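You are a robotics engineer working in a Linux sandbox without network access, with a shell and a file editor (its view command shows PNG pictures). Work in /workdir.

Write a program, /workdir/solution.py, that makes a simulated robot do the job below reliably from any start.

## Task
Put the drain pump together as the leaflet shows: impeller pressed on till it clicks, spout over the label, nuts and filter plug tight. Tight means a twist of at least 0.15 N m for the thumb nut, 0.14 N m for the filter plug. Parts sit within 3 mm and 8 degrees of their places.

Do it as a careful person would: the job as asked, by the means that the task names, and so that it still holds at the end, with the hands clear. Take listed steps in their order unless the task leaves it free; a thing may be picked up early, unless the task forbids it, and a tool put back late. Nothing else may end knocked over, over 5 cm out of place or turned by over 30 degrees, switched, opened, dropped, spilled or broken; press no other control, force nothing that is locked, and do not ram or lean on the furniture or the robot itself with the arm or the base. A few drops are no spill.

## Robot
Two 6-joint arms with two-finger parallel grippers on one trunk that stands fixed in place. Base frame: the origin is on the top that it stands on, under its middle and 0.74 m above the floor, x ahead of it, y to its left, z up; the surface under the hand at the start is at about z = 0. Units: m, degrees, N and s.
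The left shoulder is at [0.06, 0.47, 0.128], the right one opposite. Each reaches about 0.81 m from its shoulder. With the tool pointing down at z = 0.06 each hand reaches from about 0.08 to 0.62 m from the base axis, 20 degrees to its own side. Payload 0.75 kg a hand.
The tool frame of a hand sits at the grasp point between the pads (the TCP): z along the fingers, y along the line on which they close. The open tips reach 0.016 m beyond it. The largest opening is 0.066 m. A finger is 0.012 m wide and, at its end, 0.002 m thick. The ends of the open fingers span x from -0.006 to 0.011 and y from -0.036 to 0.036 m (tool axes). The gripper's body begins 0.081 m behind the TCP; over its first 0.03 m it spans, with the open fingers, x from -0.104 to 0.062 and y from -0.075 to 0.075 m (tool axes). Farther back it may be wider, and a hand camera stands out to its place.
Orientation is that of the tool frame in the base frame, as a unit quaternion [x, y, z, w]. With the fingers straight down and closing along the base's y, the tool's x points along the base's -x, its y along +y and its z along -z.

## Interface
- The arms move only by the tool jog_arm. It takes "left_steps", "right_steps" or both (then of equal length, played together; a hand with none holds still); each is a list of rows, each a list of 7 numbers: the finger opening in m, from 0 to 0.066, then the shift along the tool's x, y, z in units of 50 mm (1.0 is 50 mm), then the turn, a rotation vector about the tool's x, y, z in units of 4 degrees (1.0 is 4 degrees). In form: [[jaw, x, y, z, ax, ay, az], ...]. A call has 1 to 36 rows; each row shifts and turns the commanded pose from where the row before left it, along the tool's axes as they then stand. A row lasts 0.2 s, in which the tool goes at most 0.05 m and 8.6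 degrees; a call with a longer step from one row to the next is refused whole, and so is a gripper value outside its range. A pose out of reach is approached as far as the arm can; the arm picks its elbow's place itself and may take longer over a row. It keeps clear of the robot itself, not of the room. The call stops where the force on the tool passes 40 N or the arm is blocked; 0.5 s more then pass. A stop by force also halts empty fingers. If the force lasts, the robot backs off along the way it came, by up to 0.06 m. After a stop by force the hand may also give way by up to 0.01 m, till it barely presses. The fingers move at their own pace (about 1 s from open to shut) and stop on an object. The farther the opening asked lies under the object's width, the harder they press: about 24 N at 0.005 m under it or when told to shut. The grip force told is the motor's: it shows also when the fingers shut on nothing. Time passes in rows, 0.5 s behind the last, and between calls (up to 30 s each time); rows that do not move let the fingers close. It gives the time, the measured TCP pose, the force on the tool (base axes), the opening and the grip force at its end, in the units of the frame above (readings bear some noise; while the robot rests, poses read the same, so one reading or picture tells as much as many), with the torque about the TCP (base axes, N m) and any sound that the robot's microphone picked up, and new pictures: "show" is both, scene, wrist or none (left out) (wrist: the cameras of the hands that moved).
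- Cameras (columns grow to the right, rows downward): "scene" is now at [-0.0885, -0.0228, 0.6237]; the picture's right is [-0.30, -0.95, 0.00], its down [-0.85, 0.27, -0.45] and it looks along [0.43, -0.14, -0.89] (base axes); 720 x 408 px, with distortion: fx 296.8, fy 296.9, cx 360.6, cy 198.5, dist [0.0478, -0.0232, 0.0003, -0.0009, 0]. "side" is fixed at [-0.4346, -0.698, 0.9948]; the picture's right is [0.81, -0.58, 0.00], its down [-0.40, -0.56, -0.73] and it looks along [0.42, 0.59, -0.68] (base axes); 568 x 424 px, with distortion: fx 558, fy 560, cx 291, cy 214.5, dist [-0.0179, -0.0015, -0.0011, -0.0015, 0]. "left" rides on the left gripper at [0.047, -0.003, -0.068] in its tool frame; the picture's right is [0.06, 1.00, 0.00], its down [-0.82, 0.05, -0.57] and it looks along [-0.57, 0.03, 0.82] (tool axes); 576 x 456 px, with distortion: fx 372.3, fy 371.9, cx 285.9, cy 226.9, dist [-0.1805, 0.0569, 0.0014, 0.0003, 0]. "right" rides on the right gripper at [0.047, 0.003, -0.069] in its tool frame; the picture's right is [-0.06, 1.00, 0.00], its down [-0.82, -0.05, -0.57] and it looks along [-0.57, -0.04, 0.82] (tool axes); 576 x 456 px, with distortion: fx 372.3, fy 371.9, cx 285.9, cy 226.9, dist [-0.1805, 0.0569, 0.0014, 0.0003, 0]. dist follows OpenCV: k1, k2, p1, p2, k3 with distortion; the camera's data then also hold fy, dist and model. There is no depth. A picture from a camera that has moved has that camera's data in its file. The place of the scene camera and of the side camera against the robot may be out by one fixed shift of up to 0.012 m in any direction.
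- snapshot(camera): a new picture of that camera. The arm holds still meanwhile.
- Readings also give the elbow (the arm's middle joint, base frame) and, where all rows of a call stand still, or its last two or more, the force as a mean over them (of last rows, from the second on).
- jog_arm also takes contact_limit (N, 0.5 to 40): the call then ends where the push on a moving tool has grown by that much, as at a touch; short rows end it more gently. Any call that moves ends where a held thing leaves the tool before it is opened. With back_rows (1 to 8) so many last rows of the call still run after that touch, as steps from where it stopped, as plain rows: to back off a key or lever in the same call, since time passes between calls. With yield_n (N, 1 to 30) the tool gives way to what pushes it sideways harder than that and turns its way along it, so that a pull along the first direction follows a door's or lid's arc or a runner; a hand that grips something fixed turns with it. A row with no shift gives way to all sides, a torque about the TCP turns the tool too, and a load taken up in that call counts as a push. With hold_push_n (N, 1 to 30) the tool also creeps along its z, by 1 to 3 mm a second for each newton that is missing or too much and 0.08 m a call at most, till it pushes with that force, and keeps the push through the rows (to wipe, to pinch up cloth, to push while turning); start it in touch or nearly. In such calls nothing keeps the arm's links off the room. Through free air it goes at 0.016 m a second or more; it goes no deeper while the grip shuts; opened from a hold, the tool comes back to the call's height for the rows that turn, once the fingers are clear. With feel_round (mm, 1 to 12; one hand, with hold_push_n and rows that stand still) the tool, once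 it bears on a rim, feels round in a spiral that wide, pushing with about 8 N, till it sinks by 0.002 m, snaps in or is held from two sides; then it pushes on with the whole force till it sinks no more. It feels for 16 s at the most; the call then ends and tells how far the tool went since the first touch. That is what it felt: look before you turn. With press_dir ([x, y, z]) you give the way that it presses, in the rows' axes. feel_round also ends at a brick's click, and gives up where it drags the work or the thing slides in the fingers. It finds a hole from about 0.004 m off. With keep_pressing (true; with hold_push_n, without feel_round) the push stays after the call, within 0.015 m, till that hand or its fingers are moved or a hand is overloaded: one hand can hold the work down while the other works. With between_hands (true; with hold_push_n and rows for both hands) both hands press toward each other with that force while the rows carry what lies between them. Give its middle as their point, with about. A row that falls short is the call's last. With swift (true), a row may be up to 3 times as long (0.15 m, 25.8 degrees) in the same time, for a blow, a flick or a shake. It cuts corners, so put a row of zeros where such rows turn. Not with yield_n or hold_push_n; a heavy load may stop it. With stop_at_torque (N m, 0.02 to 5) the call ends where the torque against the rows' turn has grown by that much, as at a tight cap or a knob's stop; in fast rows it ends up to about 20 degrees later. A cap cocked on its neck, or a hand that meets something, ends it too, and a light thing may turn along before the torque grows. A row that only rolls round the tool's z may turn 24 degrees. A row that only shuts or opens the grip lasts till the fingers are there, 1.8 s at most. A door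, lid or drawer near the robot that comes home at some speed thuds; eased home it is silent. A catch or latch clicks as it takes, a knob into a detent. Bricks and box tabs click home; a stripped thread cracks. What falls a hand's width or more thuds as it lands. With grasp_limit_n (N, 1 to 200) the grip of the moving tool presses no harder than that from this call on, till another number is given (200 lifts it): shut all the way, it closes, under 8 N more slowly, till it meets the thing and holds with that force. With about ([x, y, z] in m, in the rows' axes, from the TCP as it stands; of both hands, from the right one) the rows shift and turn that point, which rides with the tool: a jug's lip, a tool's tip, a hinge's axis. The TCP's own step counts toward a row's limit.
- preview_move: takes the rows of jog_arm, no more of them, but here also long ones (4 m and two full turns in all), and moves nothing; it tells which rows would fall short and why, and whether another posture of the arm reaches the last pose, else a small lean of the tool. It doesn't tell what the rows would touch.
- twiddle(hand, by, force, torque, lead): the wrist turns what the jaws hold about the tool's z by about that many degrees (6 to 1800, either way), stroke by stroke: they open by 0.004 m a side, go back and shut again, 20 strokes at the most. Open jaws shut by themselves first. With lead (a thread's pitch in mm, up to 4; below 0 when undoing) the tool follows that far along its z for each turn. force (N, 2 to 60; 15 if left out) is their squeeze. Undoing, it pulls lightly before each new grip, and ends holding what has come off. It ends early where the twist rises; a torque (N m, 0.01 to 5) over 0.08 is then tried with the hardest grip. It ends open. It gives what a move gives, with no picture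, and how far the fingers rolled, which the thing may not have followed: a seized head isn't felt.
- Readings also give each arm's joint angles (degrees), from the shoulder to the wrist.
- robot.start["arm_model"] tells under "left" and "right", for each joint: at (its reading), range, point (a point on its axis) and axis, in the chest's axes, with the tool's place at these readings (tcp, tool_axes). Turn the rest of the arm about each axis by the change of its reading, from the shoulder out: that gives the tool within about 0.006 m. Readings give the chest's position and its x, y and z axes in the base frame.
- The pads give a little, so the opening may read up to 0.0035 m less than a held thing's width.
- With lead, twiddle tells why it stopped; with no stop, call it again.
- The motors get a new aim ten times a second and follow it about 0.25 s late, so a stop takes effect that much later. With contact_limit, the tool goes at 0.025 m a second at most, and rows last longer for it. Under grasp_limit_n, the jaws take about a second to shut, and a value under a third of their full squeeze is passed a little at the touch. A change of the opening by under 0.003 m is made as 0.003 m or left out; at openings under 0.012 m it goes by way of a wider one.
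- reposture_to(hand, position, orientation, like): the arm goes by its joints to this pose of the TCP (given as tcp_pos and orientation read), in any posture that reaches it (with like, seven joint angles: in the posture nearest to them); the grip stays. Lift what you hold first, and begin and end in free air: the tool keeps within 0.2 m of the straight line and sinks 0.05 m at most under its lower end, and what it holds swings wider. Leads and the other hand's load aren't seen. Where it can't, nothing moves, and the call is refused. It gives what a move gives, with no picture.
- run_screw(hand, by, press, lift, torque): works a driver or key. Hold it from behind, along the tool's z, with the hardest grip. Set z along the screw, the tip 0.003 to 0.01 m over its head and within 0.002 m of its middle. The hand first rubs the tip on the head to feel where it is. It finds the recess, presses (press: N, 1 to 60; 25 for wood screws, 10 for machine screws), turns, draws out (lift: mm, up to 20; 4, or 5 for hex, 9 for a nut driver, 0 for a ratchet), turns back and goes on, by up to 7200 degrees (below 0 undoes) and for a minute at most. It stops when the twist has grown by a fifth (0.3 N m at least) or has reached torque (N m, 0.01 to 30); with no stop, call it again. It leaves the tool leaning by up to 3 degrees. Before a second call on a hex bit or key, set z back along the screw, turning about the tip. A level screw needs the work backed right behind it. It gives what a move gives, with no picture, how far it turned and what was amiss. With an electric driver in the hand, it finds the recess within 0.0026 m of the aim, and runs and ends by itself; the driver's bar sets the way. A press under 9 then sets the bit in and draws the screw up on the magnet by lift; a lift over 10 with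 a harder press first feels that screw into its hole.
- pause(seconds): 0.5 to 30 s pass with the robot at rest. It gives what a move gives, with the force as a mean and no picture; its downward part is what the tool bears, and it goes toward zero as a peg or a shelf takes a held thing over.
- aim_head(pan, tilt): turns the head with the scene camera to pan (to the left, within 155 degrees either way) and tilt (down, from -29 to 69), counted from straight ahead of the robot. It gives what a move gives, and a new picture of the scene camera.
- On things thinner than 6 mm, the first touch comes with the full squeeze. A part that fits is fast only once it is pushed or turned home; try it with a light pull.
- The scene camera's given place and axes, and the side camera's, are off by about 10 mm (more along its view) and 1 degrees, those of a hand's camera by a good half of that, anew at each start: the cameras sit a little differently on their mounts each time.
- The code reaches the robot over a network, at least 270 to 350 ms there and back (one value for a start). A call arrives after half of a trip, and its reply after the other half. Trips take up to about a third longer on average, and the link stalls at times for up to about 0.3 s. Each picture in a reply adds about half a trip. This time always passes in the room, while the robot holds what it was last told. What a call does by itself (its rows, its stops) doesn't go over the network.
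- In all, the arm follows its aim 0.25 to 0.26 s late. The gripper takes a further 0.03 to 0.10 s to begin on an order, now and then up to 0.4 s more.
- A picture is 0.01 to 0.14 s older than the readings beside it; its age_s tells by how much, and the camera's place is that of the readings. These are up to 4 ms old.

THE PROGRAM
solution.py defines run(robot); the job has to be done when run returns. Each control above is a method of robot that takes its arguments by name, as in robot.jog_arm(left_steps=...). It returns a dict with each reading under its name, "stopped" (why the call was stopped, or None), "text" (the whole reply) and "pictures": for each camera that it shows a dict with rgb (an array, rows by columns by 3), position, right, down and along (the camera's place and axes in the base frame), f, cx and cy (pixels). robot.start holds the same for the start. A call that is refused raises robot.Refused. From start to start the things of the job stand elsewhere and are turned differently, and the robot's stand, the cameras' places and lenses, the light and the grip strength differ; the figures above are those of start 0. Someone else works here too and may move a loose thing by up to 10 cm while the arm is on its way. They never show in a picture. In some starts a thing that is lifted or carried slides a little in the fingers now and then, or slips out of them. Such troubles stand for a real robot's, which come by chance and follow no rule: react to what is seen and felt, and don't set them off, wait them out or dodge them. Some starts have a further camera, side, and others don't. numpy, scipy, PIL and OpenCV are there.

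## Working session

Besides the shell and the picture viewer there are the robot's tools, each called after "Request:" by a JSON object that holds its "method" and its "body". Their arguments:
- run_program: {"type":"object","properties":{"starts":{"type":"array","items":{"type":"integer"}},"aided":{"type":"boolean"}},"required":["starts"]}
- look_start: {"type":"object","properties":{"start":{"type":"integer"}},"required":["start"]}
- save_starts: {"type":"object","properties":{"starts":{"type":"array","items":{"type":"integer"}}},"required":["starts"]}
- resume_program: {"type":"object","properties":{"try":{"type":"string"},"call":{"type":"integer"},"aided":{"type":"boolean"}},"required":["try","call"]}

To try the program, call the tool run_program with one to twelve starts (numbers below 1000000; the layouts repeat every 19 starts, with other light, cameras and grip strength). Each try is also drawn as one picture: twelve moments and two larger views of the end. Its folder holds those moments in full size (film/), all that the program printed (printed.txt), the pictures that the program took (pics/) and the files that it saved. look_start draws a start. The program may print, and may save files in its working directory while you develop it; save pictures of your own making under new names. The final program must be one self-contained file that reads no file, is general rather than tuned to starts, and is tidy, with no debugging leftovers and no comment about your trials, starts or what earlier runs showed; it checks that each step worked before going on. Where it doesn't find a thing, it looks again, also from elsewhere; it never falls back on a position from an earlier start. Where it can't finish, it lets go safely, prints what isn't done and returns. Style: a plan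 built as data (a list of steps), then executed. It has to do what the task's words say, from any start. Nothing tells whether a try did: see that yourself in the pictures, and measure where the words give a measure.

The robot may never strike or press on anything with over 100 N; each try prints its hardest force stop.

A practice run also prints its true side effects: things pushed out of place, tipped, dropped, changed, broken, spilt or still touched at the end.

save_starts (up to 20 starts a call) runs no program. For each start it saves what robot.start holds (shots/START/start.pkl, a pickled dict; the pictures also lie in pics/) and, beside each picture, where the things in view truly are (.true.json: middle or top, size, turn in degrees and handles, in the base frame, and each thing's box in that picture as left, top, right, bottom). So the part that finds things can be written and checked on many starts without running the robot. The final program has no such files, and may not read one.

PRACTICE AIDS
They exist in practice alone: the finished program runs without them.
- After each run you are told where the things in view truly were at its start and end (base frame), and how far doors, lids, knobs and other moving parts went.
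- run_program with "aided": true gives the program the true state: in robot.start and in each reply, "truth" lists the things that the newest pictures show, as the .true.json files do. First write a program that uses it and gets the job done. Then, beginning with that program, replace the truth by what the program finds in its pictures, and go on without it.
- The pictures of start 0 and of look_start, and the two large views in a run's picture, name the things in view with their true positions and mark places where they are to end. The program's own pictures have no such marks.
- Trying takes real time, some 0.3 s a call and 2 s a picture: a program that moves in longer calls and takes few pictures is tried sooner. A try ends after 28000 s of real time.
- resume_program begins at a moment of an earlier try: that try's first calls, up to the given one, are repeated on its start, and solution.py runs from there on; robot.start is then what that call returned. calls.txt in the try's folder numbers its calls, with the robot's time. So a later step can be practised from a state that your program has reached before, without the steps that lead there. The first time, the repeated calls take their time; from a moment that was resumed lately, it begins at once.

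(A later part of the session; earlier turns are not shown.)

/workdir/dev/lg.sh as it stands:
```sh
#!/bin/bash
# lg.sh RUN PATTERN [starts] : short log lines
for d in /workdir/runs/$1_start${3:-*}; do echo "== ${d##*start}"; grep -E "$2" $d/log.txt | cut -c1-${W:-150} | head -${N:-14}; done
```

Request:
{"method": "run_program", "body": {"starts": [100,101,102,103,104,105,106,107,108,109,110,111], "aided": true}}

```text
start 100: the program ran to its end; ended at 2598 s after 1475 calls; force stops 0; side effects: none; picture: runs/046_start100/film.png
truly, at the start (base frame, m): pump motor middle [0.284, 0.02, 0.044], turned -97.0 degrees; rotor middle [0.33, 0.199, 0.041], turned -87.0 degrees; bearing plate middle [0.224, 0.304, 0.018], turned -87.0 degrees; shaft seal middle [0.227, 0.244, 0.016], turned -87.0 degrees; gasket ring middle [0.325, 0.294, 0.022], turned -87.0 degrees; pump housing middle [0.327, -0.22, 0.044], turned -90.0 degrees; impeller middle [0.23, 0.184, 0.018], turned -87.0 degrees; thumb nut middle [0.225, -0.2, 0.019], turned 0.0 degrees; thumb nut middle [0.225, -0.255, 0.019], turned 0.0 degrees; filter plug middle [0.23, -0.135, 0.036], turned 0.0 degrees; pump leaflet middle [0.508, 0.398, 0.133], turned -93.0 degrees; rotor board middle [0.277, 0.246, 0.012], turned -87.0 degrees; housing board middle [0.28, -0.19, 0.021], turned -90.0 degrees
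truly, at the end (base frame, m): pump motor middle [0.285, 0.019, 0.044], turned -100.0 degrees; rotor middle [0.285, 0.019, 0.056], turned -95.0 degrees; bearing plate middle [0.285, 0.019, 0.063], turned -99.0 degrees; shaft seal middle [0.285, 0.019, 0.074], turned -99.0 degrees; gasket ring middle [0.285, 0.02, 0.059], turned 175.0 degrees; pump housing middle [0.274, 0.022, 0.095], turned -100.0 degrees; impeller middle [0.285, 0.019, 0.085], turned -144.0 degrees; thumb nut middle [0.293, 0.065, 0.076], turned -115.0 degrees; thumb nut middle [0.277, -0.027, 0.076], turned 164.0 degrees; filter plug middle [0.285, 0.02, 0.123], turned 40.0 degrees; rotor board middle [0.277, 0.246, 0.012], turned -87.0 degrees; housing board middle [0.28, -0.19, 0.021], turned -90.0 degrees; pump leaflet middle [0.508, 0.398, 0.133], turned -93.0 degrees
run the right nut down: the right nut has slipped out of the fingers
run the right nut down: the right nut has slipped out of the fingers
The pump is put together.

start 101: the program ran to its end; ended at 2100 s after 1211 calls; force stops 0; side effects: none; picture: runs/046_start101/film.png
truly, at the start (base frame, m): pump motor middle [0.138, 0.023, 0.044], turned -83.0 degrees; rotor middle [0.18, 0.2, 0.041], turned -90.0 degrees; bearing plate middle [0.08, 0.31, 0.018], turned -90.0 degrees; shaft seal middle [0.08, 0.25, 0.016], turned -90.0 degrees; gasket ring middle [0.18, 0.295, 0.022], turned -90.0 degrees; pump housing middle [0.194, -0.213, 0.044], turned -93.0 degrees; impeller middle [0.08, 0.19, 0.018], turned -90.0 degrees; thumb nut middle [0.093, -0.187, 0.019], turned -3.0 degrees; thumb nut middle [0.09, -0.242, 0.019], turned -3.0 degrees; filter plug middle [0.101, -0.123, 0.036],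 turned -3.0 degrees; pump leaflet middle [0.364, 0.336, 0.133], turned -93.0 degrees; rotor board middle [0.13, 0.25, 0.012], turned -90.0 degrees; housing board middle [0.148, -0.18, 0.021], turned -93.0 degrees
truly, at the end (base frame, m): pump motor middle [0.14, 0.021, 0.044], turned -86.0 degrees; rotor middle [0.14, 0.022, 0.056], turned -87.0 degrees; bearing plate middle [0.139, 0.022, 0.063], turned -63.0 degrees; shaft seal middle [0.139, 0.022, 0.074], turned -88.0 degrees; gasket ring middle [0.139, 0.023, 0.059], turned -176.0 degrees; pump housing middle [0.129, 0.02, 0.095], turned -86.0 degrees; impeller middle [0.14, 0.022, 0.085], turned -132.0 degrees; thumb nut middle [0.143, -0.025, 0.076], turned 57.0 degrees; thumb nut middle [0.137, 0.068, 0.076], turned -142.0 degrees; filter plug middle [0.14, 0.021, 0.123], turned 49.0 degrees; pump leaflet middle [0.364, 0.336, 0.133], turned -93.0 degrees; rotor board middle [0.13, 0.25, 0.012], turned -90.0 degrees; housing board middle [0.148, -0.18, 0.021], turned -93.0 degrees
The pump is put together.

start 102: the program ran to its end; ended at 2188 s after 1277 calls; force stops 0; side effects: none; picture: runs/046_start102/film.png
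truly, at the start (base frame, m): pump motor middle [0.193, 0.0, 0.044], turned -96.0 degrees; rotor middle [0.23, 0.15, 0.041], turned -90.0 degrees; bearing plate middle [0.13, 0.26, 0.018], turned -90.0 degrees; shaft seal middle [0.13, 0.2, 0.016], turned -90.0 degrees; gasket ring middle [0.23, 0.245, 0.022], turned -90.0 degrees; pump housing middle [0.244, -0.261, 0.044], turned -86.0 degrees; impeller middle [0.13, 0.14, 0.018], turned -90.0 degrees; thumb nut middle [0.141, -0.248, 0.019], turned 4.0 degrees; thumb nut middle [0.145, -0.303, 0.019], turned 4.0 degrees; filter plug middle [0.141, -0.183, 0.036], turned 4.0 degrees; pump leaflet middle [0.407, 0.34, 0.133], turned -90.0 degrees; housing board middle [0.195, -0.235, 0.021], turned -86.0 degrees; rotor board middle [0.18, 0.2, 0.012], turned -90.0 degrees
truly, at the end (base frame, m): pump motor middle [0.193, -0.001, 0.044], turned -97.0 degrees; rotor middle [0.193, -0.001, 0.056], turned -104.0 degrees; bearing plate middle [0.192, -0.001, 0.063], turned -87.0 degrees; shaft seal middle [0.192, -0.001, 0.074], turned -102.0 degrees; gasket ring middle [0.192, -0.002, 0.059], turned 179.0 degrees; pump housing middle [0.181, 0.002, 0.095], turned -97.0 degrees; impeller middle [0.193, -0.001, 0.085], turned -145.0 degrees; thumb nut middle [0.187, -0.048, 0.077], turned 128.0 degrees; thumb nut middle [0.198, 0.046, 0.076], turned -153.0 degrees; filter plug middle [0.191, 0.0, 0.123], turned 40.0 degrees; pump leaflet middle [0.407, 0.34, 0.133], turned -90.0 degrees; housing board middle [0.195, -0.234, 0.021], turned -86.0 degrees; rotor board middle [0.18, 0.2, 0.012], turned -90.0 degrees
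press the impeller on till it clicks: the impeller is not where it was
The pump is put together.

start 103: the program ran to its end; ended at 2260 s after 1309 calls; force stops 0; side effects: none; picture: runs/046_start103/film.png
truly, at the start (base frame, m): pump motor middle [0.258, 0.023, 0.044], turned -80.0 degrees; rotor middle [0.328, 0.197, 0.041], turned -87.0 degrees; bearing plate middle [0.222, 0.301, 0.018], turned -87.0 degrees; shaft seal middle [0.225, 0.241, 0.016], turned -87.0 degrees; gasket ring middle [0.322, 0.292, 0.022], turned -87.0 degrees; pump housing middle [0.341, -0.217, 0.044], turned -86.0 degrees; impeller middle [0.228, 0.181, 0.018], turned -87.0 degrees; thumb nut middle [0.238, -0.204, 0.019], turned 4.0 degrees; thumb nut middle [0.241, -0.259, 0.019], turned 4.0 degrees; filter plug middle [0.238, -0.139, 0.036], turned 4.0 degrees; housing board middle [0.292, -0.19, 0.021], turned -86.0 degrees; rotor board middle [0.275, 0.244, 0.012], turned -87.0 degrees; pump leaflet middle [0.5, 0.397, 0.133], turned -89.0 degrees
truly, at the end (base frame, m): pump motor middle [0.259, 0.021, 0.044], turned -84.0 degrees; rotor middle [0.259, 0.021, 0.056], turned -85.0 degrees; bearing plate middle [0.259, 0.021, 0.063], turned -84.0 degrees; shaft seal middle [0.259, 0.021, 0.074], turned -84.0 degrees; gasket ring middle [0.259, 0.02, 0.059], turned -174.0 degrees; pump housing middle [0.246, 0.021, 0.095], turned -84.0 degrees; impeller middle [0.259, 0.021, 0.085], turned -39.0 degrees; thumb nut middle [0.264, -0.026, 0.077], turned 149.0 degrees; thumb nut middle [0.253, 0.068, 0.076], turned -153.0 degrees; filter plug middle [0.257, 0.022, 0.123], turned 51.0 degrees; rotor board middle [0.275, 0.244, 0.012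], turned -87.0 degrees; housing board middle [0.292, -0.19, 0.021], turned -86.0 degrees; pump leaflet middle [0.5, 0.397, 0.133], turned -89.0 degrees
The pump is put together.

start 104: the program ran to its end; ended at 2217 s after 1263 calls; force stops 0; side effects: none; picture: runs/046_start104/film.png
truly, at the start (base frame, m): pump motor middle [0.134, 0.025, 0.044], turned -106.0 degrees; rotor middle [0.18, 0.2, 0.041], turned -90.0 degrees; bearing plate middle [0.08, 0.31, 0.018], turned -90.0 degrees; shaft seal middle [0.08, 0.25, 0.016], turned -90.0 degrees; gasket ring middle [0.18, 0.295, 0.022], turned -90.0 degrees; pump housing middle [0.177, -0.22, 0.044], turned -90.0 degrees; impeller middle [0.08, 0.19, 0.018], turned -90.0 degrees; thumb nut middle [0.075, -0.2, 0.019], turned 0.0 degrees; thumb nut middle [0.075, -0.255, 0.019], turned 0.0 degrees; filter plug middle [0.08, -0.135, 0.036], turned 0.0 degrees; pump leaflet middle [0.365, 0.345, 0.133], turned -86.0 degrees; rotor board middle [0.13, 0.25, 0.012], turned -90.0 degrees; housing board middle [0.13, -0.19, 0.021], turned -90.0 degrees
truly, at the end (base frame, m): pump motor middle [0.134, 0.023, 0.044], turned -108.0 degrees; rotor middle [0.134, 0.023, 0.056], turned -98.0 degrees; bearing plate middle [0.134, 0.023, 0.063], turned -63.0 degrees; shaft seal middle [0.134, 0.023, 0.074], turned -106.0 degrees; gasket ring middle [0.135, 0.023, 0.059], turned 158.0 degrees; pump housing middle [0.124, 0.028, 0.095], turned -109.0 degrees; impeller middle [0.134, 0.023, 0.085], turned -145.0 degrees; thumb nut middle [0.12, -0.021, 0.077], turned 100.0 degrees; thumb nut middle [0.149, 0.068, 0.076], turned -179.0 degrees; filter plug middle [0.134, 0.025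, 0.123], turned 14.0 degrees; pump leaflet middle [0.365, 0.345, 0.133], turned -86.0 degrees; rotor board middle [0.13, 0.25, 0.012], turned -90.0 degrees; housing board middle [0.13, -0.19, 0.021], turned -90.0 degrees
The pump is put together.

start 105: the program ran to its end; ended at 2343 s after 1374 calls; force stops 0; side effects: none; picture: runs/046_start105/film.png
truly, at the start (base frame, m): pump motor middle [0.134, 0.02, 0.044], turned -107.0 degrees; rotor middle [0.18, 0.2, 0.041], turned -90.0 degrees; bearing plate middle [0.08, 0.31, 0.018], turned -90.0 degrees; shaft seal middle [0.08, 0.25, 0.016], turned -90.0 degrees; gasket ring middle [0.18, 0.295, 0.022], turned -90.0 degrees; pump housing middle [0.176, -0.219, 0.044], turned -92.0 degrees; impeller middle [0.08, 0.19, 0.018], turned -90.0 degrees; thumb nut middle [0.075, -0.195, 0.019], turned -2.0 degrees; thumb nut middle [0.073, -0.25, 0.019], turned -2.0 degrees; filter plug middle [0.082, -0.13, 0.036], turned -2.0 degrees; pump leaflet middle [0.381, 0.369, 0.133], turned -92.0 degrees; rotor board middle [0.13, 0.25, 0.012], turned -90.0 degrees; housing board middle [0.13, -0.187, 0.021], turned -92.0 degrees
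truly, at the end (base frame, m): pump motor middle [0.133, 0.023, 0.044], turned -108.0 degrees; rotor middle [0.133, 0.022, 0.056], turned -110.0 degrees; bearing plate middle [0.133, 0.022, 0.063], turned -85.0 degrees; shaft seal middle [0.133, 0.022, 0.074], turned -109.0 degrees; gasket ring middle [0.134, 0.023, 0.059], turned 165.0 degrees; pump housing middle [0.122, 0.026, 0.095], turned -109.0 degrees; impeller middle [0.133, 0.022, 0.085], turned -63.0 degrees; thumb nut middle [0.119, -0.022, 0.076], turned 76.0 degrees; thumb nut middle [0.148, 0.067, 0.076], turned -159.0 degrees; filter plug middle [0.133, 0.022, 0.123], turned 28.0 degrees; pump leaflet middle [0.381, 0.369, 0.133], turned -92.0 degrees; rotor board middle [0.13, 0.25, 0.012], turned -90.0 degrees; housing board middle [0.13, -0.187, 0.021], turned -92.0 degrees
The pump is put together.

start 106: the program ran to its end; ended at 2340 s after 1349 calls; force stops 0; side effects: none; picture: runs/046_start106/film.png
truly, at the start (base frame, m): pump motor middle [0.14, 0.019, 0.044], turned -100.0 degrees; rotor middle [0.18, 0.2, 0.041], turned -90.0 degrees; bearing plate middle [0.08, 0.31, 0.018], turned -90.0 degrees; shaft seal middle [0.08, 0.25, 0.016], turned -90.0 degrees; gasket ring middle [0.18, 0.295, 0.022], turned -90.0 degrees; pump housing middle [0.177, -0.22, 0.044], turned -90.0 degrees; impeller middle [0.08, 0.19, 0.018], turned -90.0 degrees; thumb nut middle [0.075, -0.2, 0.019], turned 0.0 degrees; thumb nut middle [0.075, -0.255, 0.019], turned 0.0 degrees; filter plug middle [0.08, -0.135, 0.036], turned 0.0 degrees; pump leaflet middle [0.395, 0.349, 0.133], turned -90.0 degrees; rotor board middle [0.13, 0.25, 0.012], turned -90.0 degrees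; housing board middle [0.13, -0.19, 0.021], turned -90.0 degrees
truly, at the end (base frame, m): pump motor middle [0.141, 0.017, 0.044], turned -102.0 degrees; rotor middle [0.141, 0.017, 0.056], turned -98.0 degrees; bearing plate middle [0.141, 0.017, 0.063], turned -56.0 degrees; shaft seal middle [0.141, 0.018, 0.074], turned -97.0 degrees; gasket ring middle [0.14, 0.017, 0.059], turned 167.0 degrees; pump housing middle [0.13, 0.02, 0.095], turned -103.0 degrees; impeller middle [0.141, 0.017, 0.085], turned -142.0 degrees; thumb nut middle [0.132, -0.029, 0.077], turned 87.0 degrees; thumb nut middle [0.151, 0.063, 0.076], turned -166.0 degrees; filter plug middle [0.141, 0.018, 0.123], turned 21.0 degrees; pump leaflet middle [0.395, 0.349, 0.133], turned -90.0 degrees; rotor board middle [0.13, 0.25, 0.012], turned -90.0 degrees; housing board middle [0.13, -0.19, 0.021], turned -90.0 degrees
The pump is put together.

start 107: the program ran to its end; ended at 2328 s after 1270 calls; force stops 0; side effects: none; picture: runs/046_start107/film.png
truly, at the start (base frame, m): pump motor middle [0.14, 0.038, 0.044], turned -71.0 degrees; rotor middle [0.18, 0.2, 0.041], turned -90.0 degrees; bearing plate middle [0.08, 0.31, 0.018], turned -90.0 degrees; shaft seal middle [0.08, 0.25, 0.016], turned -90.0 degrees; gasket ring middle [0.18, 0.295, 0.022], turned -90.0 degrees; pump housing middle [0.196, -0.212, 0.044], turned -88.0 degrees; impeller middle [0.08, 0.19, 0.018], turned -90.0 degrees; thumb nut middle [0.094, -0.196, 0.019], turned 2.0 degrees; thumb nut middle [0.096, -0.251, 0.019], turned 2.0 degrees; filter plug middle [0.096, -0.131, 0.036], turned 2.0 degrees; pump leaflet middle [0.366, 0.359, 0.133], turned -84.0 degrees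; rotor board middle [0.13, 0.25, 0.012], turned -90.0 degrees; housing board middle [0.148, -0.184, 0.021], turned -88.0 degrees
truly, at the end (base frame, m): pump motor middle [0.142, 0.036, 0.044], turned -76.0 degrees; rotor middle [0.141, 0.036, 0.056], turned -76.0 degrees; bearing plate middle [0.141, 0.036, 0.063], turned -31.0 degrees; shaft seal middle [0.141, 0.037, 0.074], turned -76.0 degrees; gasket ring middle [0.141, 0.036, 0.059], turned -166.0 degrees; pump housing middle [0.131, 0.034, 0.095], turned -77.0 degrees; impeller middle [0.141, 0.036, 0.085], turned -122.0 degrees; thumb nut middle [0.13, 0.082, 0.076], turned -174.0 degrees; thumb nut middle [0.153, -0.01, 0.076], turned 110.0 degrees; filter plug middle [0.142, 0.036, 0.123], turned 58.0 degrees; pump leaflet middle [0.366, 0.359, 0.133], turned -84.0 degrees; rotor board middle [0.13, 0.25, 0.012], turned -90.0 degrees; housing board middle [0.148, -0.184, 0.021], turned -88.0 degrees
The pump is put together.

start 108: the program ran to its end; ended at 2192 s after 1243 calls; force stops 0; side effects: none; picture: runs/046_start108/film.png
truly, at the start (base frame, m): pump motor middle [0.137, 0.047, 0.044], turned -80.0 degrees; rotor middle [0.18, 0.2, 0.041], turned -90.0 degrees; bearing plate middle [0.08, 0.31, 0.018], turned -90.0 degrees; shaft seal middle [0.08, 0.25, 0.016], turned -90.0 degrees; gasket ring middle [0.18, 0.295, 0.022], turned -90.0 degrees; pump housing middle [0.177, -0.22, 0.044], turned -90.0 degrees; impeller middle [0.08, 0.19, 0.018], turned -90.0 degrees; thumb nut middle [0.075, -0.2, 0.019], turned 0.0 degrees; thumb nut middle [0.075, -0.255, 0.019], turned 0.0 degrees; filter plug middle [0.08, -0.135, 0.036], turned 0.0 degrees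; pump leaflet middle [0.386, 0.355, 0.133], turned -91.0 degrees; rotor board middle [0.13, 0.25, 0.012], turned -90.0 degrees; housing board middle [0.13, -0.19, 0.021], turned -90.0 degrees
truly, at the end (base frame, m): pump motor middle [0.137, 0.046, 0.044], turned -80.0 degrees; rotor middle [0.137, 0.047, 0.056], turned -82.0 degrees; bearing plate middle [0.136, 0.047, 0.063], turned -57.0 degrees; shaft seal middle [0.136, 0.047, 0.074], turned -81.0 degrees; gasket ring middle [0.136, 0.046, 0.059], turned -174.0 degrees; pump housing middle [0.126, 0.044, 0.095], turned -81.0 degrees; impeller middle [0.137, 0.047, 0.085], turned -126.0 degrees; thumb nut middle [0.145, 0.0, 0.077], turned 63.0 degrees; thumb nut middle [0.129, 0.093, 0.076], turned -128.0 degrees; filter plug middle [0.137, 0.046, 0.123], turned 55.0 degrees; pump leaflet middle [0.386, 0.355, 0.133], turned -91.0 degrees; rotor board middle [0.13, 0.25, 0.012], turned -90.0 degrees; housing board middle [0.13, -0.19, 0.021], turned -90.0 degrees
The pump is put together.

start 109: the program ran to its end; ended at 2523 s after 1470 calls; force stops 0; side effects: none; picture: runs/046_start109/film.png
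truly, at the start (base frame, m): pump motor middle [0.123, 0.048, 0.044], turned -92.0 degrees; rotor middle [0.18, 0.2, 0.041], turned -90.0 degrees; bearing plate middle [0.08, 0.31, 0.018], turned -90.0 degrees; shaft seal middle [0.08, 0.25, 0.016], turned -90.0 degrees; gasket ring middle [0.18, 0.295, 0.022], turned -90.0 degrees; pump housing middle [0.187, -0.231, 0.044], turned -95.0 degrees; impeller middle [0.08, 0.19, 0.018], turned -90.0 degrees; thumb nut middle [0.087, -0.203, 0.019], turned -5.0 degrees; thumb nut middle [0.083, -0.258, 0.019], turned -5.0 degrees; filter plug middle [0.098, -0.139, 0.036], turned -5.0 degrees; pump leaflet middle [0.36, 0.323, 0.133], turned -89.0 degrees; rotor board middle [0.13, 0.25, 0.012], turned -90.0 degrees; housing board middle [0.143, -0.197, 0.021], turned -95.0 degrees
truly, at the end (base frame, m): pump motor middle [0.122, 0.048, 0.044], turned -93.0 degrees; rotor middle [0.122, 0.047, 0.056], turned -103.0 degrees; bearing plate middle [0.122, 0.047, 0.063], turned -67.0 degrees; shaft seal middle [0.122, 0.048, 0.074], turned -107.0 degrees; gasket ring middle [0.123, 0.047, 0.059], turned 179.0 degrees; pump housing middle [0.111, 0.049, 0.095], turned -94.0 degrees; impeller middle [0.122, 0.047, 0.085], turned -143.0 degrees; thumb nut middle [0.12, 0.001, 0.077], turned -173.0 degrees; thumb nut middle [0.125, 0.095, 0.076], turned -132.0 degrees; filter plug middle [0.121, 0.048, 0.123], turned 26.0 degrees; pump leaflet middle [0.36, 0.323, 0.133], turned -89.0 degrees; rotor board middle [0.13, 0.25, 0.012], turned -90.0 degrees; housing board middle [0.143, -0.198, 0.021], turned -95.0 degrees
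run the right nut down: the right nut has slipped out of the fingers
run the left nut down: the left nut is not where it was
The pump is put together.

start 110: the program ran to its end; ended at 2433 s after 1374 calls; force stops 0; side effects: none; picture: runs/046_start110/film.png
truly, at the start (base frame, m): pump motor middle [0.14, 0.045, 0.044], turned -79.0 degrees; rotor middle [0.18, 0.2, 0.041], turned -90.0 degrees; bearing plate middle [0.08, 0.31, 0.018], turned -90.0 degrees; shaft seal middle [0.08, 0.25, 0.016], turned -90.0 degrees; gasket ring middle [0.18, 0.295, 0.022], turned -90.0 degrees; pump housing middle [0.18, -0.215, 0.044], turned -93.0 degrees; impeller middle [0.08, 0.19, 0.018], turned -90.0 degrees; thumb nut middle [0.079, -0.19, 0.019], turned -3.0 degrees; thumb nut middle [0.077, -0.245, 0.019], turned -3.0 degrees; filter plug middle [0.088, -0.126, 0.036], turned -3.0 degrees; pump leaflet middle [0.357, 0.338, 0.133], turned -86.0 degrees; rotor board middle [0.13, 0.25, 0.012], turned -90.0 degrees; housing board middle [0.135, -0.183, 0.021], turned -93.0 degrees
truly, at the end (base frame, m): pump motor middle [0.139, 0.047, 0.044], turned -80.0 degrees; rotor middle [0.139, 0.047, 0.056], turned -79.0 degrees; bearing plate middle [0.139, 0.047, 0.063], turned -35.0 degrees; shaft seal middle [0.139, 0.048, 0.074], turned -79.0 degrees; gasket ring middle [0.139, 0.047, 0.059], turned -180.0 degrees; pump housing middle [0.128, 0.044, 0.095], turned -80.0 degrees; impeller middle [0.139, 0.047, 0.085], turned -123.0 degrees; thumb nut middle [0.147, 0.001, 0.076], turned 106.0 degrees; thumb nut middle [0.131, 0.093, 0.076], turned 71.0 degrees; filter plug middle [0.139, 0.046, 0.123], turned 56.0 degrees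; pump leaflet middle [0.357, 0.338, 0.133], turned -86.0 degrees; rotor board middle [0.13, 0.25, 0.012], turned -90.0 degrees; housing board middle [0.135, -0.183, 0.021], turned -93.0 degrees
run the left nut down: the left nut has slipped out of the fingers
The pump is put together.

start 111: the program ran to its end; ended at 2303 s after 1293 calls; force stops 0; side effects: none; picture: runs/046_start111/film.png
truly, at the start (base frame, m): pump motor middle [0.195, -0.018, 0.044], turned -83.0 degrees; rotor middle [0.218, 0.139, 0.041], turned -92.0 degrees; bearing plate middle [0.122, 0.253, 0.018], turned -92.0 degrees; shaft seal middle [0.12, 0.193, 0.016], turned -92.0 degrees; gasket ring middle [0.222, 0.234, 0.022], turned -92.0 degrees; pump housing middle [0.227, -0.27, 0.044], turned -90.0 degrees; impeller middle [0.118, 0.133, 0.018], turned -92.0 degrees; thumb nut middle [0.125, -0.25, 0.019], turned 0.0 degrees; thumb nut middle [0.125, -0.305, 0.019], turned 0.0 degrees; filter plug middle [0.13, -0.185, 0.036], turned 0.0 degrees; pump leaflet middle [0.391, 0.33, 0.133], turned -88.0 degrees; rotor board middle [0.17, 0.191, 0.012], turned -92.0 degrees; housing board middle [0.18, -0.24, 0.021], turned -90.0 degrees
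truly, at the end (base frame, m): pump motor middle [0.195, -0.02, 0.044], turned -87.0 degrees; rotor middle [0.196, -0.021, 0.056], turned -91.0 degrees; bearing plate middle [0.195, -0.021, 0.063], turned -87.0 degrees; shaft seal middle [0.195, -0.02, 0.074], turned -90.0 degrees; gasket ring middle [0.195, -0.02, 0.059], turned 179.0 degrees; pump housing middle [0.185, -0.02, 0.095], turned -87.0 degrees; impeller middle [0.196, -0.021, 0.085], turned -134.0 degrees; thumb nut middle [0.198, -0.067, 0.077], turned 107.0 degrees; thumb nut middle [0.193, 0.027, 0.076], turned -158.0 degrees; filter plug middle [0.196, -0.019, 0.123], turned 34.0 degrees; pump leaflet middle [0.391, 0.33, 0.133], turned -88.0 degrees; housing board middle [0.18, -0.24, 0.021], turned -90.0 degrees; rotor board middle [0.17, 0.191, 0.012], turned -92.0 degrees
put the housing on, its spout over the label: the motor is not where it was
The pump is put together.
```

```bash
cd /workdir && cp -r src bak/src_046 && cat dev/tw.py && python3 dev/tw.py 046 9,10,11,13 2 2>&1 | cut -c1-200 | head -80; W=140 N=5 dev/lg.sh 046 'heard' | head -50
```

```text
import glob,re,sys
# tw.py RUN STEP N : the last N strokes of a step, for all starts
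for d in sorted(glob.glob(f'/workdir/runs/{sys.argv[1]}_start*')):
    step=None;out=[]
    for l in open(d+'/log.txt'):
        m=re.search(r'=== step (\d+)',l)
        if m: step=m[1]
        m=re.match(r'\[(\d+)\] stroke \[(.*?)\] \[(.*?)\] (\S+) (\S+) (.*)',l)
        if m and step in sys.argv[2].split(','):
            out.append((step,' '.join(f'{round(100*float(x))}' for x in m[2].split())+f' @{m[5]}'))
    n=int(sys.argv[3]);print(d.split('start')[1],' || '.join(' | '.join([t for s,t in out if s==k][-n:]) for k in sys.argv[2].split(',')))
100 2 0 -11 21 0 33 19 27 19 @6.67 | 9 11 -5 -13 14 31 @6.77 || 24 20 19 16 10 2 0 @6.02 | 29 24 32 23 27 @6.11 || -3 32 28 29 28 44 36 33 @6.86 || 13 18 21 21 23 20 22 25 29 27 43 47 43 @1.83
101 24 13 25 14 17 15 8 -4 @6.20 | 41 17 37 18 42 19 33 @6.30 || 13 13 10 24 14 22 17 26 10 @5.83 | 6 -5 20 14 28 23 31 26 36 26 @5.92 || 18 46 43 36 32 34 26 40 @6.36 || 12 18 22 20 22 24 25 24 31 27
102 17 24 -2 18 25 2 6 0 @6.30 | 7 32 4 29 6 25 21 39 27 40 @6.39 || 31 24 25 19 16 11 -3 6 @6.02 | 33 @6.11 || 7 50 37 32 30 32 29 @6.49 || 4 15 17 19 22 23 24 26 27 24 32 30 32 @1.83
103 16 20 27 11 24 13 28 14 19 @6.30 | -10 26 13 36 16 40 19 37 @6.39 || 16 7 -3 21 14 35 24 36 31 23 @6.02 | 30 @6.11 || 9 2 3 45 38 38 36 31 29 @6.47 || 16 18 21 27 28 24 26 23 39 36 35 @1.83
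104 4 21 13 33 15 35 20 37 19 30 19 @6.30 | 19 3 3 21 @6.39 || 17 10 0 -9 24 18 23 14 @6.11 | 21 10 24 16 34 17 34 23 33 21 29 @6.20 || 10 2 -3 35 33 30 30 29 28 52 @6.45 || 6 5 1 7 13 19 18 24 23 26 
105 29 9 21 12 22 11 20 14 7 @6.39 | 37 19 35 21 36 27 @6.49 || 8 7 19 26 20 24 21 38 29 24 @6.02 | 37 25 @6.11 || 49 41 35 31 32 32 @6.53 || 8 18 19 21 21 23 24 26 28 29 28 50 48 @1.83
106 23 15 24 17 26 15 20 17 13 7 @6.39 | 23 17 39 14 39 19 37 20 30 @6.49 || 11 19 22 16 24 15 34 28 17 34 22 @5.92 | 14 3 -6 14 32 23 36 @6.02 || 3 -9 35 35 34 31 32 32 @6.56 || 2 8 6 5 12 11 14 20 2
107 28 13 19 17 9 7 1 @6.20 | 37 20 27 13 25 9 27 18 24 @6.30 || 24 21 18 10 3 -1 28 22 @5.92 | 25 23 @6.02 || 30 26 42 37 32 26 35 @6.38 || 10 14 17 24 20 28 27 24 24 37 39 34 @1.83
108 30 18 26 15 21 11 15 4 -5 @6.39 | 33 @6.49 || 12 17 19 22 9 28 19 30 30 20 @5.92 | 15 7 -3 6 29 25 40 @6.02 || 39 34 34 29 28 33 35 @6.50 || 9 15 18 25 21 24 27 25 27 44 41 40 @1.83
109 25 14 21 15 15 11 -3 4 @6.49 | 29 @6.58 || 11 13 6 10 2 -8 @6.02 | 7 14 29 20 32 28 31 29 21 37 @6.11 || 28 27 20 11 5 -13 25 21 @6.69 | 25 26 @6.78 || 1 2 3 4 3 11 14 19 20 26 26 27 28 38 35 35 @
110 1 18 29 14 30 13 29 14 27 17 @6.11 | 18 14 0 8 34 22 31 @6.20 || 18 21 14 23 12 28 20 29 26 34 25 @5.92 | 23 19 17 10 10 -4 31 @6.02 || 10 8 4 16 47 37 30 33 28 28 @6.30 || 16 14 20 20 29 28 23 27
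111 2 23 12 29 18 31 15 30 14 28 20 @6.39 | 11 0 -4 22 12 32 @6.49 || 16 15 28 13 24 18 35 22 30 24 @6.02 | 12 1 -7 26 20 31 24 @6.11 || 9 4 -8 21 17 38 36 31 30 29 26 34 @6.56 || 8 2 9 6 9 11 12 18 2
== 100
[282] heard: snap
== 101
[286] heard: snap
== 102
[295] heard: snap
== 103
[295] heard: snap
== 104
[294] heard: snap
== 105
[322] heard: snap
== 106
[310] heard: snap
== 107
[302] heard: snap
== 108
[273] heard: snap
== 109
[327] heard: snap
== 110
[284] heard: snap
[717] heard: thud
== 111
[288] heard: snap
```

```bash
cd /workdir && cat dev/ny.py; python3 dev/ny.py 046; echo; python3 dev/ny.py 045; echo; cat src/60_hand.py | sed -n 1,200p | grep -n "def twist" -A12; grep -n "def twirl" -A22 src/*.py; grep -n "def twist" -A8 src/*.py
```

```text
import pickle,re,glob,sys
def w(a): return round((a+180)%360-180)
for d in sorted(glob.glob(f'/workdir/runs/{sys.argv[1]}_start*')):
    s,c=pickle.load(open(d+'/rec.pkl','rb'))
    marks=[int(l[1:l.index(']')]) for l in open(d+'/log.txt') if re.search(r'=== step (9|10|11|12|13) ',l)]+[len(c)]
    R=[];L=[];P=[]
    for k in marks:
        for j in range(k-1,k-12,-1):
            T=c[j][2].get('truth',[]) if isinstance(c[j][2],dict) else []
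            n=sorted([t for t in T if t['name']=='thumb nut'],key=lambda t:t['centre'][1]);m=[t for t in T if t['name']=='pump motor']
            if len(n)==2 and m:
                R.append(w(n[0]['yaw']-m[0]['yaw']));L.append(w(n[1]['yaw']-m[0]['yaw']));break
    print(d.split('start')[1],'right',R,'left',L)
100 right [140, 126, -96, -96, -96, -96] left [69, -32, -15, -15, -15, -15]
101 right [5, 5, 143, 143, 143, 143] left [-79, -55, -54, -56, -56, -56]
102 right [118, 121, -136, -136, -136, -135] left [13, -78, -57, -57, -57, -56]
103 right [110, 109, -127, -127, -126, -127] left [-33, -69, -70, -69, -69, -69]
104 right [140, 139, -151, -151, -151, -152] left [-77, -71, -70, -70, -70, -71]
105 right [69, 70, -176, -176, -176, -176] left [-43, -54, -50, -51, -51, -51]
106 right [65, 66, -171, -171, -171, -171] left [50, -64, -64, -64, -64, -64]
107 right [-27, -18, -174, -174, -174, -174] left [-175, -106, -98, -99, -98, -98]
108 right [5, 6, 143, 143, 143, 143] left [-77, -45, -47, -48, -48, -48]
109 right [-145, -145, -80, -80, -80, -80] left [51, -43, -38, -38, -39, -39]
110 right [50, 49, -174, -174, -174, -174] left [80, 148, 152, 152, 151, 151]
111 right [64, 63, -167, -167, -167, -166] left [-40, -72, -72, -72, -72, -71]

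55 right [5, 21, 142, 142, 142, 142] left [58, 2, 5, 5, 5, 5]
78 right [102, 121, -168, -168, -168, -168] left [58, -77, -50, -51, -51, -51]
79 right [-85, -51, 153, 153, 154, 153] left [-130, -80, -70, -70, -70, -70]
80 right [-32, -33, 134, 134, 134, 134] left [-130, -52, -48, -49, -49, -49]
81 right [11, 11, -178, -178, -178, -179] left [160, 34, 34, 34, 34, 33]
82 right [31, 31, 174, 173, 173, 174] left [-124, -50, -45, -46, -46, -45]
83 right [4, 5, 143, 143, 143, 142] left [-64, -63, -63, -64, -63, -64]
84 right [-76, -41, 157, 156, 157, 156] left [-122, -123, -121, -121, -121, -121]
86 right [48, 63, 141, 141, 141, 141] left [-31, -75, -47, -47, -47, -47]
92 right [-15, -14, 154, 154, 154, 154] left [14, -54, -54, -55, -55, -55]
93 right [65, 66, 164, 164, 163, 163] left [59, 153, 156, 156, 156, 156]
95 right [50, 51, -162, -162, -162, -162] left [-33, -105, -106, -106, -106, -106]

src/50_arm.py:125:    def twirl(self, *moves, **options):
src/50_arm.py-126-        """Plays moves of (opening, shift, roll) along and about the tool's z. A bare roll stirs no other joint."""
src/50_arm.py-127-        rows = []
src/50_arm.py-128-        for self.jaw, shift, roll in moves:
src/50_arm.py-129-            count = int(abs(roll) / (12.5 * DEG)) + 1
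src/50_arm.py-130-            rows += [[self.jaw / 1000, 0, 0, float(shift / count / 50), 0, 0, float(roll / count / DEG / 4)]] * count
src/50_arm.py-131-            self.aim = self.aim @ upright((0, 0, shift), roll)
src/50_arm.py-132-        self.play(rows, **options)
src/50_arm.py-133-
src/50_arm.py-134-    def twist(self):
src/50_arm.py-135-        """The torque against a clockwise roll beyond the wrist's own drag, in N m."""
src/50_arm.py-136-        return -self.read_pose()[:3, 2] @ self.reading("wrist_torque") - self.drag
src/50_arm.py-137-
src/50_arm.py-138-    def aim_for(self, joints, ways=0, push=0.0):
src/50_arm.py-139-        """The pose to command, so that joints moving these ways end at these angles and push down with this force."""
src/50_arm.py-140-        levers = self.forward(joints)[1][2]
src/50_arm.py-141-        ahead, back = (self.trail[way] + self.SAG[way] * np.abs(levers) for way in (1, -1))
src/50_arm.py-142-        return self.forward(joints + (ahead + back) / 2 + ways * (ahead - back) / 2 - push * levers / self.STIFFNESS)[0]
src/50_arm.py-143-
src/50_arm.py-144-    def follow(self, path, learn=True, push=0.0):
src/50_arm.py-145-        """Takes the joints along a path. In free air it learns from where they end how far they trail."""
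src/50_arm.py-146-        start, aims = self.joints, []
src/50_arm.py-147-        goal, turned, ways = start, start, np.zeros(6)
src/50_arm.py:134:    def twist(self):
src/50_arm.py-135-        """The torque against a clockwise roll beyond the wrist's own drag, in N m."""
src/50_arm.py-136-        return -self.read_pose()[:3, 2] @ self.reading("wrist_torque") - self.drag
src/50_arm.py-137-
src/50_arm.py-138-    def aim_for(self, joints, ways=0, push=0.0):
src/50_arm.py-139-        """The pose to command, so that joints moving these ways end at these angles and push down with this force."""
src/50_arm.py-140-        levers = self.forward(joints)[1][2]
src/50_arm.py-141-        ahead, back = (self.trail[way] + self.SAG[way] * np.abs(levers) for way in (1, -1))
src/50_arm.py-142-        return self.forward(joints + (ahead + back) / 2 + ways * (ahead - back) / 2 - push * levers / self.STIFFNESS)[0]
```

```bash
cd /workdir && for s in 107 102; do echo == $s; awk '/=== step 9/{f=1} /=== step 12/{f=0} f' runs/046_start$s/log.txt | grep -E "stroke|=== step" | cut -c1-330; done
```

```text
== 107
[901] === step 9 call 901 t 1677.40
[919] stroke [0.02 0.06 0.02 0.02 0.05 0.01] [-0.12, 0.12, 0.01] 22.40 5.36 TRUE rel [-15.  44.] z [69. 84.] yaw 71.0 tilt 0 | TRUE rel [ 15. -45.] z [69. 84.] yaw -98.0 tilt 0  tilt 0  yaw -71.0 tilt 0 drag 0.01
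[926] stroke [0.01 0.02 0.03 0.03 0.03 0.07] [-0.16, 0.16, 0.07] 23.20 5.45 TRUE rel [-15.  45.] z [69. 84.] yaw 32.0 tilt 0 | TRUE rel [ 15. -44.] z [69. 84.] yaw -98.0 tilt 0  tilt 0  yaw -71.0 tilt 0 drag 0.02
[933] stroke [0.01 0.04 0.06 0.06 0.11 0.05] [-0.06, 0.21, 0.04] 23.90 5.55 TRUE rel [-15.  44.] z [69. 84.] yaw -4.0 tilt 0 | TRUE rel [ 15. -45.] z [69. 84.] yaw -98.0 tilt 0  tilt 0  yaw -71.0 tilt 0 drag 0.02
[940] stroke [ 0.06  0.09  0.08  0.02 -0.    0.03] [-0.02, 0.22, 0.02] 23.90 5.64 TRUE rel [-15.  44.] z [69. 84.] yaw -37.0 tilt 0 | TRUE rel [ 15. -45.] z [69. 84.] yaw -98.0 tilt 0  tilt 0  yaw -71.0 tilt 0 drag 0.01
[947] stroke [0.01 0.08 0.02 0.03 0.02 0.03] [-0.19, 0.19, 0.02] 22.40 5.73 TRUE rel [-15.  44.] z [69. 84.] yaw -67.0 tilt 0 | TRUE rel [ 15. -45.] z [69. 84.] yaw -98.0 tilt 0  tilt 0  yaw -71.0 tilt 0 drag 0.01
[954] stroke [0.06 0.   0.02 0.03 0.01 0.02] [0.11, 0.21, 0.01] 22.40 5.83 TRUE rel [-15.  45.] z [69. 84.] yaw -110.0 tilt 0 | TRUE rel [ 15. -44.] z [69. 84.] yaw -98.0 tilt 0  tilt 0  yaw -71.0 tilt 0 drag 0.02
[961] stroke [0.05 0.07 0.07 0.08 0.13 0.18] [-0.02, 0.23, 0.17] 23.20 5.92 TRUE rel [-15.  45.] z [69. 84.] yaw -147.0 tilt 0 | TRUE rel [ 15. -44.] z [69. 84.] yaw -98.0 tilt 0  tilt 0  yaw -71.0 tilt 0 drag 0.02
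[969] stroke [0.11 0.09 0.03 0.   0.1  0.3  0.08] [0.08, 0.2, 0.07] 22.40 6.02 TRUE rel [-15.  45.] z [69. 84.] yaw -154.0 tilt 0 | TRUE rel [ 15. -44.] z [69. 84.] yaw -98.0 tilt 0  tilt 0  yaw -71.0 tilt 0 drag 0.02
[977] stroke [ 0.16  0.21  0.12  0.13  0.1  -0.01 -0.02] [-0.05, -0.02, 0.0] 22.40 6.11 TRUE rel [-15.  45.] z [69. 84.] yaw -158.0 tilt 0 | TRUE rel [ 15. -44.] z [69. 84.] yaw -98.0 tilt 0  tilt 0  yaw -71.0 tilt 0 drag 0.01
[985] stroke [0.28 0.13 0.19 0.17 0.09 0.07 0.01] [0.01, 0.19, 0.0] 23.20 6.20 TRUE rel [-15.  44.] z [69. 84.] yaw -163.0 tilt 0 | TRUE rel [ 15. -45.] z [69. 84.] yaw -96.0 tilt 0  tilt 0  yaw -71.0 tilt 0 drag 0.01
[995] stroke [0.37 0.2  0.27 0.13 0.25 0.09 0.27 0.18 0.24] [-0.09, 0.13, 0.24] 23.60 6.30 TRUE rel [-14.  45.] z [69. 84.] yaw -179.0 tilt 0 | TRUE rel [ 13. -45.] z [69. 84.] yaw -91.0 tilt 0  tilt 0  yaw -73.0 tilt 0 drag 0.01
[995] === step 10 call 995 t 1834.40
[1026] stroke [ 0.02 -0.02  0.01  0.06  0.04  0.06] [0.16, -0.31, 0.03] 22.40 5.36 TRUE rel [-13.  45.] z [69. 84.] yaw -172.0 tilt 0 | TRUE rel [ 14. -46.] z [69. 84.] yaw -114.0 tilt 0  tilt 0  yaw -74.0 tilt 0 drag 0
[1033] stroke [0.04 0.05 0.06 0.09 0.12 0.11] [-0.03, -0.27, 0.09] 23.20 5.45 TRUE rel [-13.  45.] z [69. 84.] yaw -172.0 tilt 0 | TRUE rel [ 14. -46.] z [69. 84.] yaw -152.0 tilt 0  tilt 0  yaw -74.0 tilt 0 drag 0.00
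[1040] stroke [0.08 0.02 0.12 0.08 0.04 0.1 ] [0.03, -0.19, 0.08] 23.90 5.55 TRUE rel [-13.  46.] z [69. 84.] yaw -172.0 tilt 0 | TRUE rel [ 14. -45.] z [69. 84.] yaw 172.0 tilt 0  tilt 0  yaw -74.0 tilt 0 drag 0.00
[1047] stroke [ 0.04  0.04 -0.    0.04  0.11  0.15] [0.03, -0.14, 0.14] 22.40 5.64 TRUE rel [-13.  45.] z [69. 84.] yaw -172.0 tilt 0 | TRUE rel [ 13. -45.] z [69. 84.] yaw 156.0 tilt 0  tilt 0  yaw -74.0 tilt 0 drag 0
[1057] stroke [0.16 0.09 0.12 0.23 0.08 0.22 0.18 0.26 0.2 ] [0.11, -0.21, 0.18] 23.20 5.73 TRUE rel [-13.  45.] z [69. 84.] yaw -171.0 tilt 0 | TRUE rel [ 14. -45.] z [69. 84.] yaw 121.0 tilt 0  tilt 0  yaw -74.0 tilt 0 drag 0.00
[1066] stroke [0.17 0.06 0.   0.07 0.27 0.21 0.28 0.22] [0.17, -0.23, 0.2] 22.40 5.83 TRUE rel [-12.  46.] z [69. 84.] yaw -172.0 tilt 0 | TRUE rel [ 13. -45.] z [69. 84.] yaw 114.0 tilt 0  tilt 0  yaw -75.0 tilt 0 drag 0.00
[1075] stroke [ 0.24  0.21  0.18  0.1   0.03 -0.01  0.28  0.22] [0.1, -0.12, 0.21] 22.40 5.92 TRUE rel [-13.  46.] z [69. 84.] yaw -172.0 tilt 0 | TRUE rel [ 12. -45.] z [69. 84.] yaw 113.0 tilt 0  tilt 0  yaw -74.0 tilt 0 drag 0.00
[1078] stroke [0.25 0.23] [-0.04, -0.03, 0.23] 23.90 6.02 TRUE rel [-13.  45.] z [69. 84.] yaw -172.0 tilt 0 | TRUE rel [ 13. -46.] z [69. 84.] yaw 112.0 tilt 0  tilt 0  yaw -74.0 tilt 0 drag 0.00
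[1078] === step 11 call 1078 t 1977.40
[1112] stroke [0.3  0.26 0.42 0.37 0.32 0.26 0.35] [0.07, 0.18, 0.34] 23.20 6.38 TRUE rel [-11.  45.] z [69. 84.] yaw -174.0 tilt 0 | TRUE rel [ 12. -46.] z [69. 84.] yaw 111.0 tilt 0  tilt 0  yaw -75.0 tilt 0 drag 0.01
== 102
[892] === step 9 call 892 t 1555.80
[908] stroke [0.02 0.06 0.05 0.03 0.03 0.05] [0.03, 0.18, 0.03] 23.80 5.36 TRUE rel [ -5. -47.] z [70. 85.] yaw 22.0 tilt 0 | TRUE rel [ 5. 47.] z [70. 85.] yaw -120.0 tilt 0  tilt 0  yaw -96.0 tilt 0 drag 0.00
[915] stroke [0.01 0.01 0.03 0.03 0.05 0.06] [-0.02, 0.18, 0.05] 23.80 5.45 TRUE rel [ -5. -47.] z [70. 85.] yaw 22.0 tilt 0 | TRUE rel [ 5. 47.] z [70. 85.] yaw -153.0 tilt 0  tilt 0  yaw -96.0 tilt 0 drag 0.00
[922] stroke [0.09 0.05 0.07 0.11 0.08 0.07] [0.04, 0.21, 0.05] 22.20 5.55 TRUE rel [ -5. -47.] z [70. 85.] yaw 22.0 tilt 0 | TRUE rel [ 5. 47.] z [70. 85.] yaw 179.0 tilt 0  tilt 0  yaw -96.0 tilt 0 drag 0.00
[929] stroke [0.06 0.04 0.02 0.07 0.1  0.05] [0.04, 0.21, 0.03] 22.20 5.64 TRUE rel [ -5. -47.] z [70. 85.] yaw 22.0 tilt 0 | TRUE rel [ 5. 47.] z [70. 85.] yaw 135.0 tilt 0  tilt 0  yaw -96.0 tilt 0 drag 0
[936] stroke [0.04 0.09 0.03 0.04 0.06 0.07] [0.03, 0.22, 0.05] 22.20 5.73 TRUE rel [ -5. -47.] z [70. 85.] yaw 22.0 tilt 0 | TRUE rel [ 5. 46.] z [69. 84.] yaw 90.0 tilt 0  tilt 0  yaw -96.0 tilt 0 drag 0.00
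[943] stroke [0.03 0.03 0.03 0.05 0.06 0.05] [0.07, 0.21, 0.03] 22.20 5.83 TRUE rel [ -5. -47.] z [70. 85.] yaw 22.0 tilt 0 | TRUE rel [ 5. 46.] z [69. 84.] yaw 44.0 tilt 0  tilt 0  yaw -96.0 tilt 0 drag 0.00
[950] stroke [0.02 0.04 0.02 0.09 0.04 0.02] [-0.01, 0.19, 0.01] 22.20 5.92 TRUE rel [ -5. -47.] z [70. 85.] yaw 22.0 tilt 0 | TRUE rel [ 5. 46.] z [69. 84.] yaw -1.0 tilt 0  tilt 0  yaw -96.0 tilt 0 drag 0.00
[957] stroke [0.04 0.02 0.03 0.07 0.01 0.07] [0.29, 0.28, 0.05] 22.20 6.02 TRUE rel [ -5. -47.] z [70. 85.] yaw 22.0 tilt 0 | TRUE rel [ 5. 46.] z [69. 84.] yaw -45.0 tilt 0  tilt 0  yaw -96.0 tilt 0 drag 0.00
[964] stroke [0.05 0.06 0.02 0.05 0.08 0.07] [-0.03, 0.19, 0.06] 22.20 6.11 TRUE rel [ -5. -47.] z [70. 85.] yaw 22.0 tilt 0 | TRUE rel [ 5. 46.] z [69. 84.] yaw -91.0 tilt 0  tilt 0  yaw -96.0 tilt 0 drag 0.00
[971] stroke [0.08 0.09 0.08 0.05 0.11 0.17] [0.02, 0.18, 0.16] 22.30 6.20 TRUE rel [ -5. -47.] z [70. 85.] yaw 22.0 tilt 0 | TRUE rel [ 5. 47.] z [69. 84.] yaw -134.0 tilt 0  tilt 0  yaw -96.0 tilt 0 drag 0.00
[980] stroke [ 0.17  0.24 -0.02  0.18  0.25  0.02  0.06  0.  ] [0.14, 0.18, -0.01] 23.80 6.30 TRUE rel [ -5. -47.] z [70. 85.] yaw 22.0 tilt 0 | TRUE rel [ 5. 47.] z [69. 84.] yaw -153.0 tilt 0  tilt 0  yaw -96.0 tilt 0 drag 0.01
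[991] stroke [0.07 0.32 0.04 0.29 0.06 0.25 0.21 0.39 0.27 0.4 ] [0.15, 0.18, 0.39] 22.60 6.39 TRUE rel [ -5. -47.] z [70. 85.] yaw 25.0 tilt 0 | TRUE rel [ 5. 46.] z [69. 84.] yaw -174.0 tilt 0  tilt 1  yaw -96.0 tilt 0 drag 0.00
[991] === step 10 call 991 t 1710.10
[1030] stroke [-0.01  0.05  0.02  0.02  0.    0.02] [-0.01, -0.26, 0.0] 22.20 5.36 TRUE rel [ -5. -47.] z [70. 85.] yaw -1.0 tilt 0 | TRUE rel [ 5. 46.] z [69. 84.] yaw -167.0 tilt 0  tilt 0  yaw -96.0 tilt 0 drag 0.01
[1037] stroke [ 0.04  0.05 -0.01  0.02  0.08  0.1 ] [0.0, -0.37, 0.07] 22.30 5.45 TRUE rel [ -5. -47.] z [69. 85.] yaw -46.0 tilt 0 | TRUE rel [ 5. 46.] z [69. 84.] yaw -163.0 tilt 0  tilt 0  yaw -96.0 tilt 0 drag 0.01
[1044] stroke [0.01 0.03 0.01 0.03 0.07 0.07] [0.09, -0.23, 0.06] 22.20 5.55 TRUE rel [ -5. -47.] z [69. 84.] yaw -90.0 tilt 0 | TRUE rel [ 5. 46.] z [69. 84.] yaw -158.0 tilt 0  tilt 0  yaw -96.0 tilt 0 drag 0.01
[1051] stroke [-0.04  0.07  0.02 -0.01  0.09  0.07] [0.03, -0.21, 0.06] 22.30 5.64 TRUE rel [ -5. -47.] z [69. 84.] yaw -135.0 tilt 0 | TRUE rel [ 5. 46.] z [69. 84.] yaw -154.0 tilt 0  tilt 0  yaw -96.0 tilt 0 drag 0.01
[1058] stroke [0.07 0.05 0.05 0.13 0.08 0.13] [-0.11, -0.2, 0.11] 22.80 5.73 TRUE rel [ -5. -47.] z [69. 84.] yaw -175.0 tilt 0 | TRUE rel [ 5. 46.] z [69. 84.] yaw -153.0 tilt 0  tilt 0  yaw -96.0 tilt 0 drag 0.01
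[1066] stroke [0.02 0.11 0.16 0.17 0.13 0.22 0.15] [-0.14, -0.21, 0.12] 23.80 5.83 TRUE rel [ -5. -47.] z [69. 84.] yaw 153.0 tilt 0 | TRUE rel [ 5. 46.] z [69. 84.] yaw -153.0 tilt 0  tilt 0  yaw -96.0 tilt 0 drag 0.01
[1077] stroke [-0.01 -0.07  0.2   0.15  0.24  0.15  0.23  0.21  0.32  0.25] [0.08, -0.2, 0.24] 22.30 5.92 TRUE rel [ -6. -47.] z [69. 84.] yaw 136.0 tilt 0 | TRUE rel [ 5. 46.] z [69. 84.] yaw -153.0 tilt 0  tilt 0  yaw -96.0 tilt 0 drag 0.01
[1086] stroke [ 0.31  0.24  0.25  0.19  0.16  0.11 -0.03  0.06] [-0.03, -0.05, 0.06] 22.30 6.02 TRUE rel [ -6. -46.] z [69. 84.] yaw 132.0 tilt 0 | TRUE rel [ 5. 47.] z [69. 84.] yaw -153.0 tilt 0  tilt 0  yaw -96.0 tilt 0 drag 0.00
[1088] stroke [0.33] [-0.09, -0.05, 0.32] 23.10 6.11 TRUE rel [ -6. -46.] z [69. 84.] yaw 128.0 tilt 0 | TRUE rel [ 5. 47.] z [69. 84.] yaw -153.0 tilt 0  tilt 0  yaw -96.0 tilt 0 drag 0.01
[1088] === step 11 call 1088 t 1864.10
[1120] stroke [0.07 0.5  0.37 0.32 0.3  0.32 0.29] [0.16, 0.07, 0.29] 22.30 6.49 TRUE rel [ -6. -46.] z [69. 84.] yaw 128.0 tilt 0 | TRUE rel [ 5. 47.] z [69. 84.] yaw -153.0 tilt 0  tilt 0  yaw -96.0 tilt 0 drag 0.00
```

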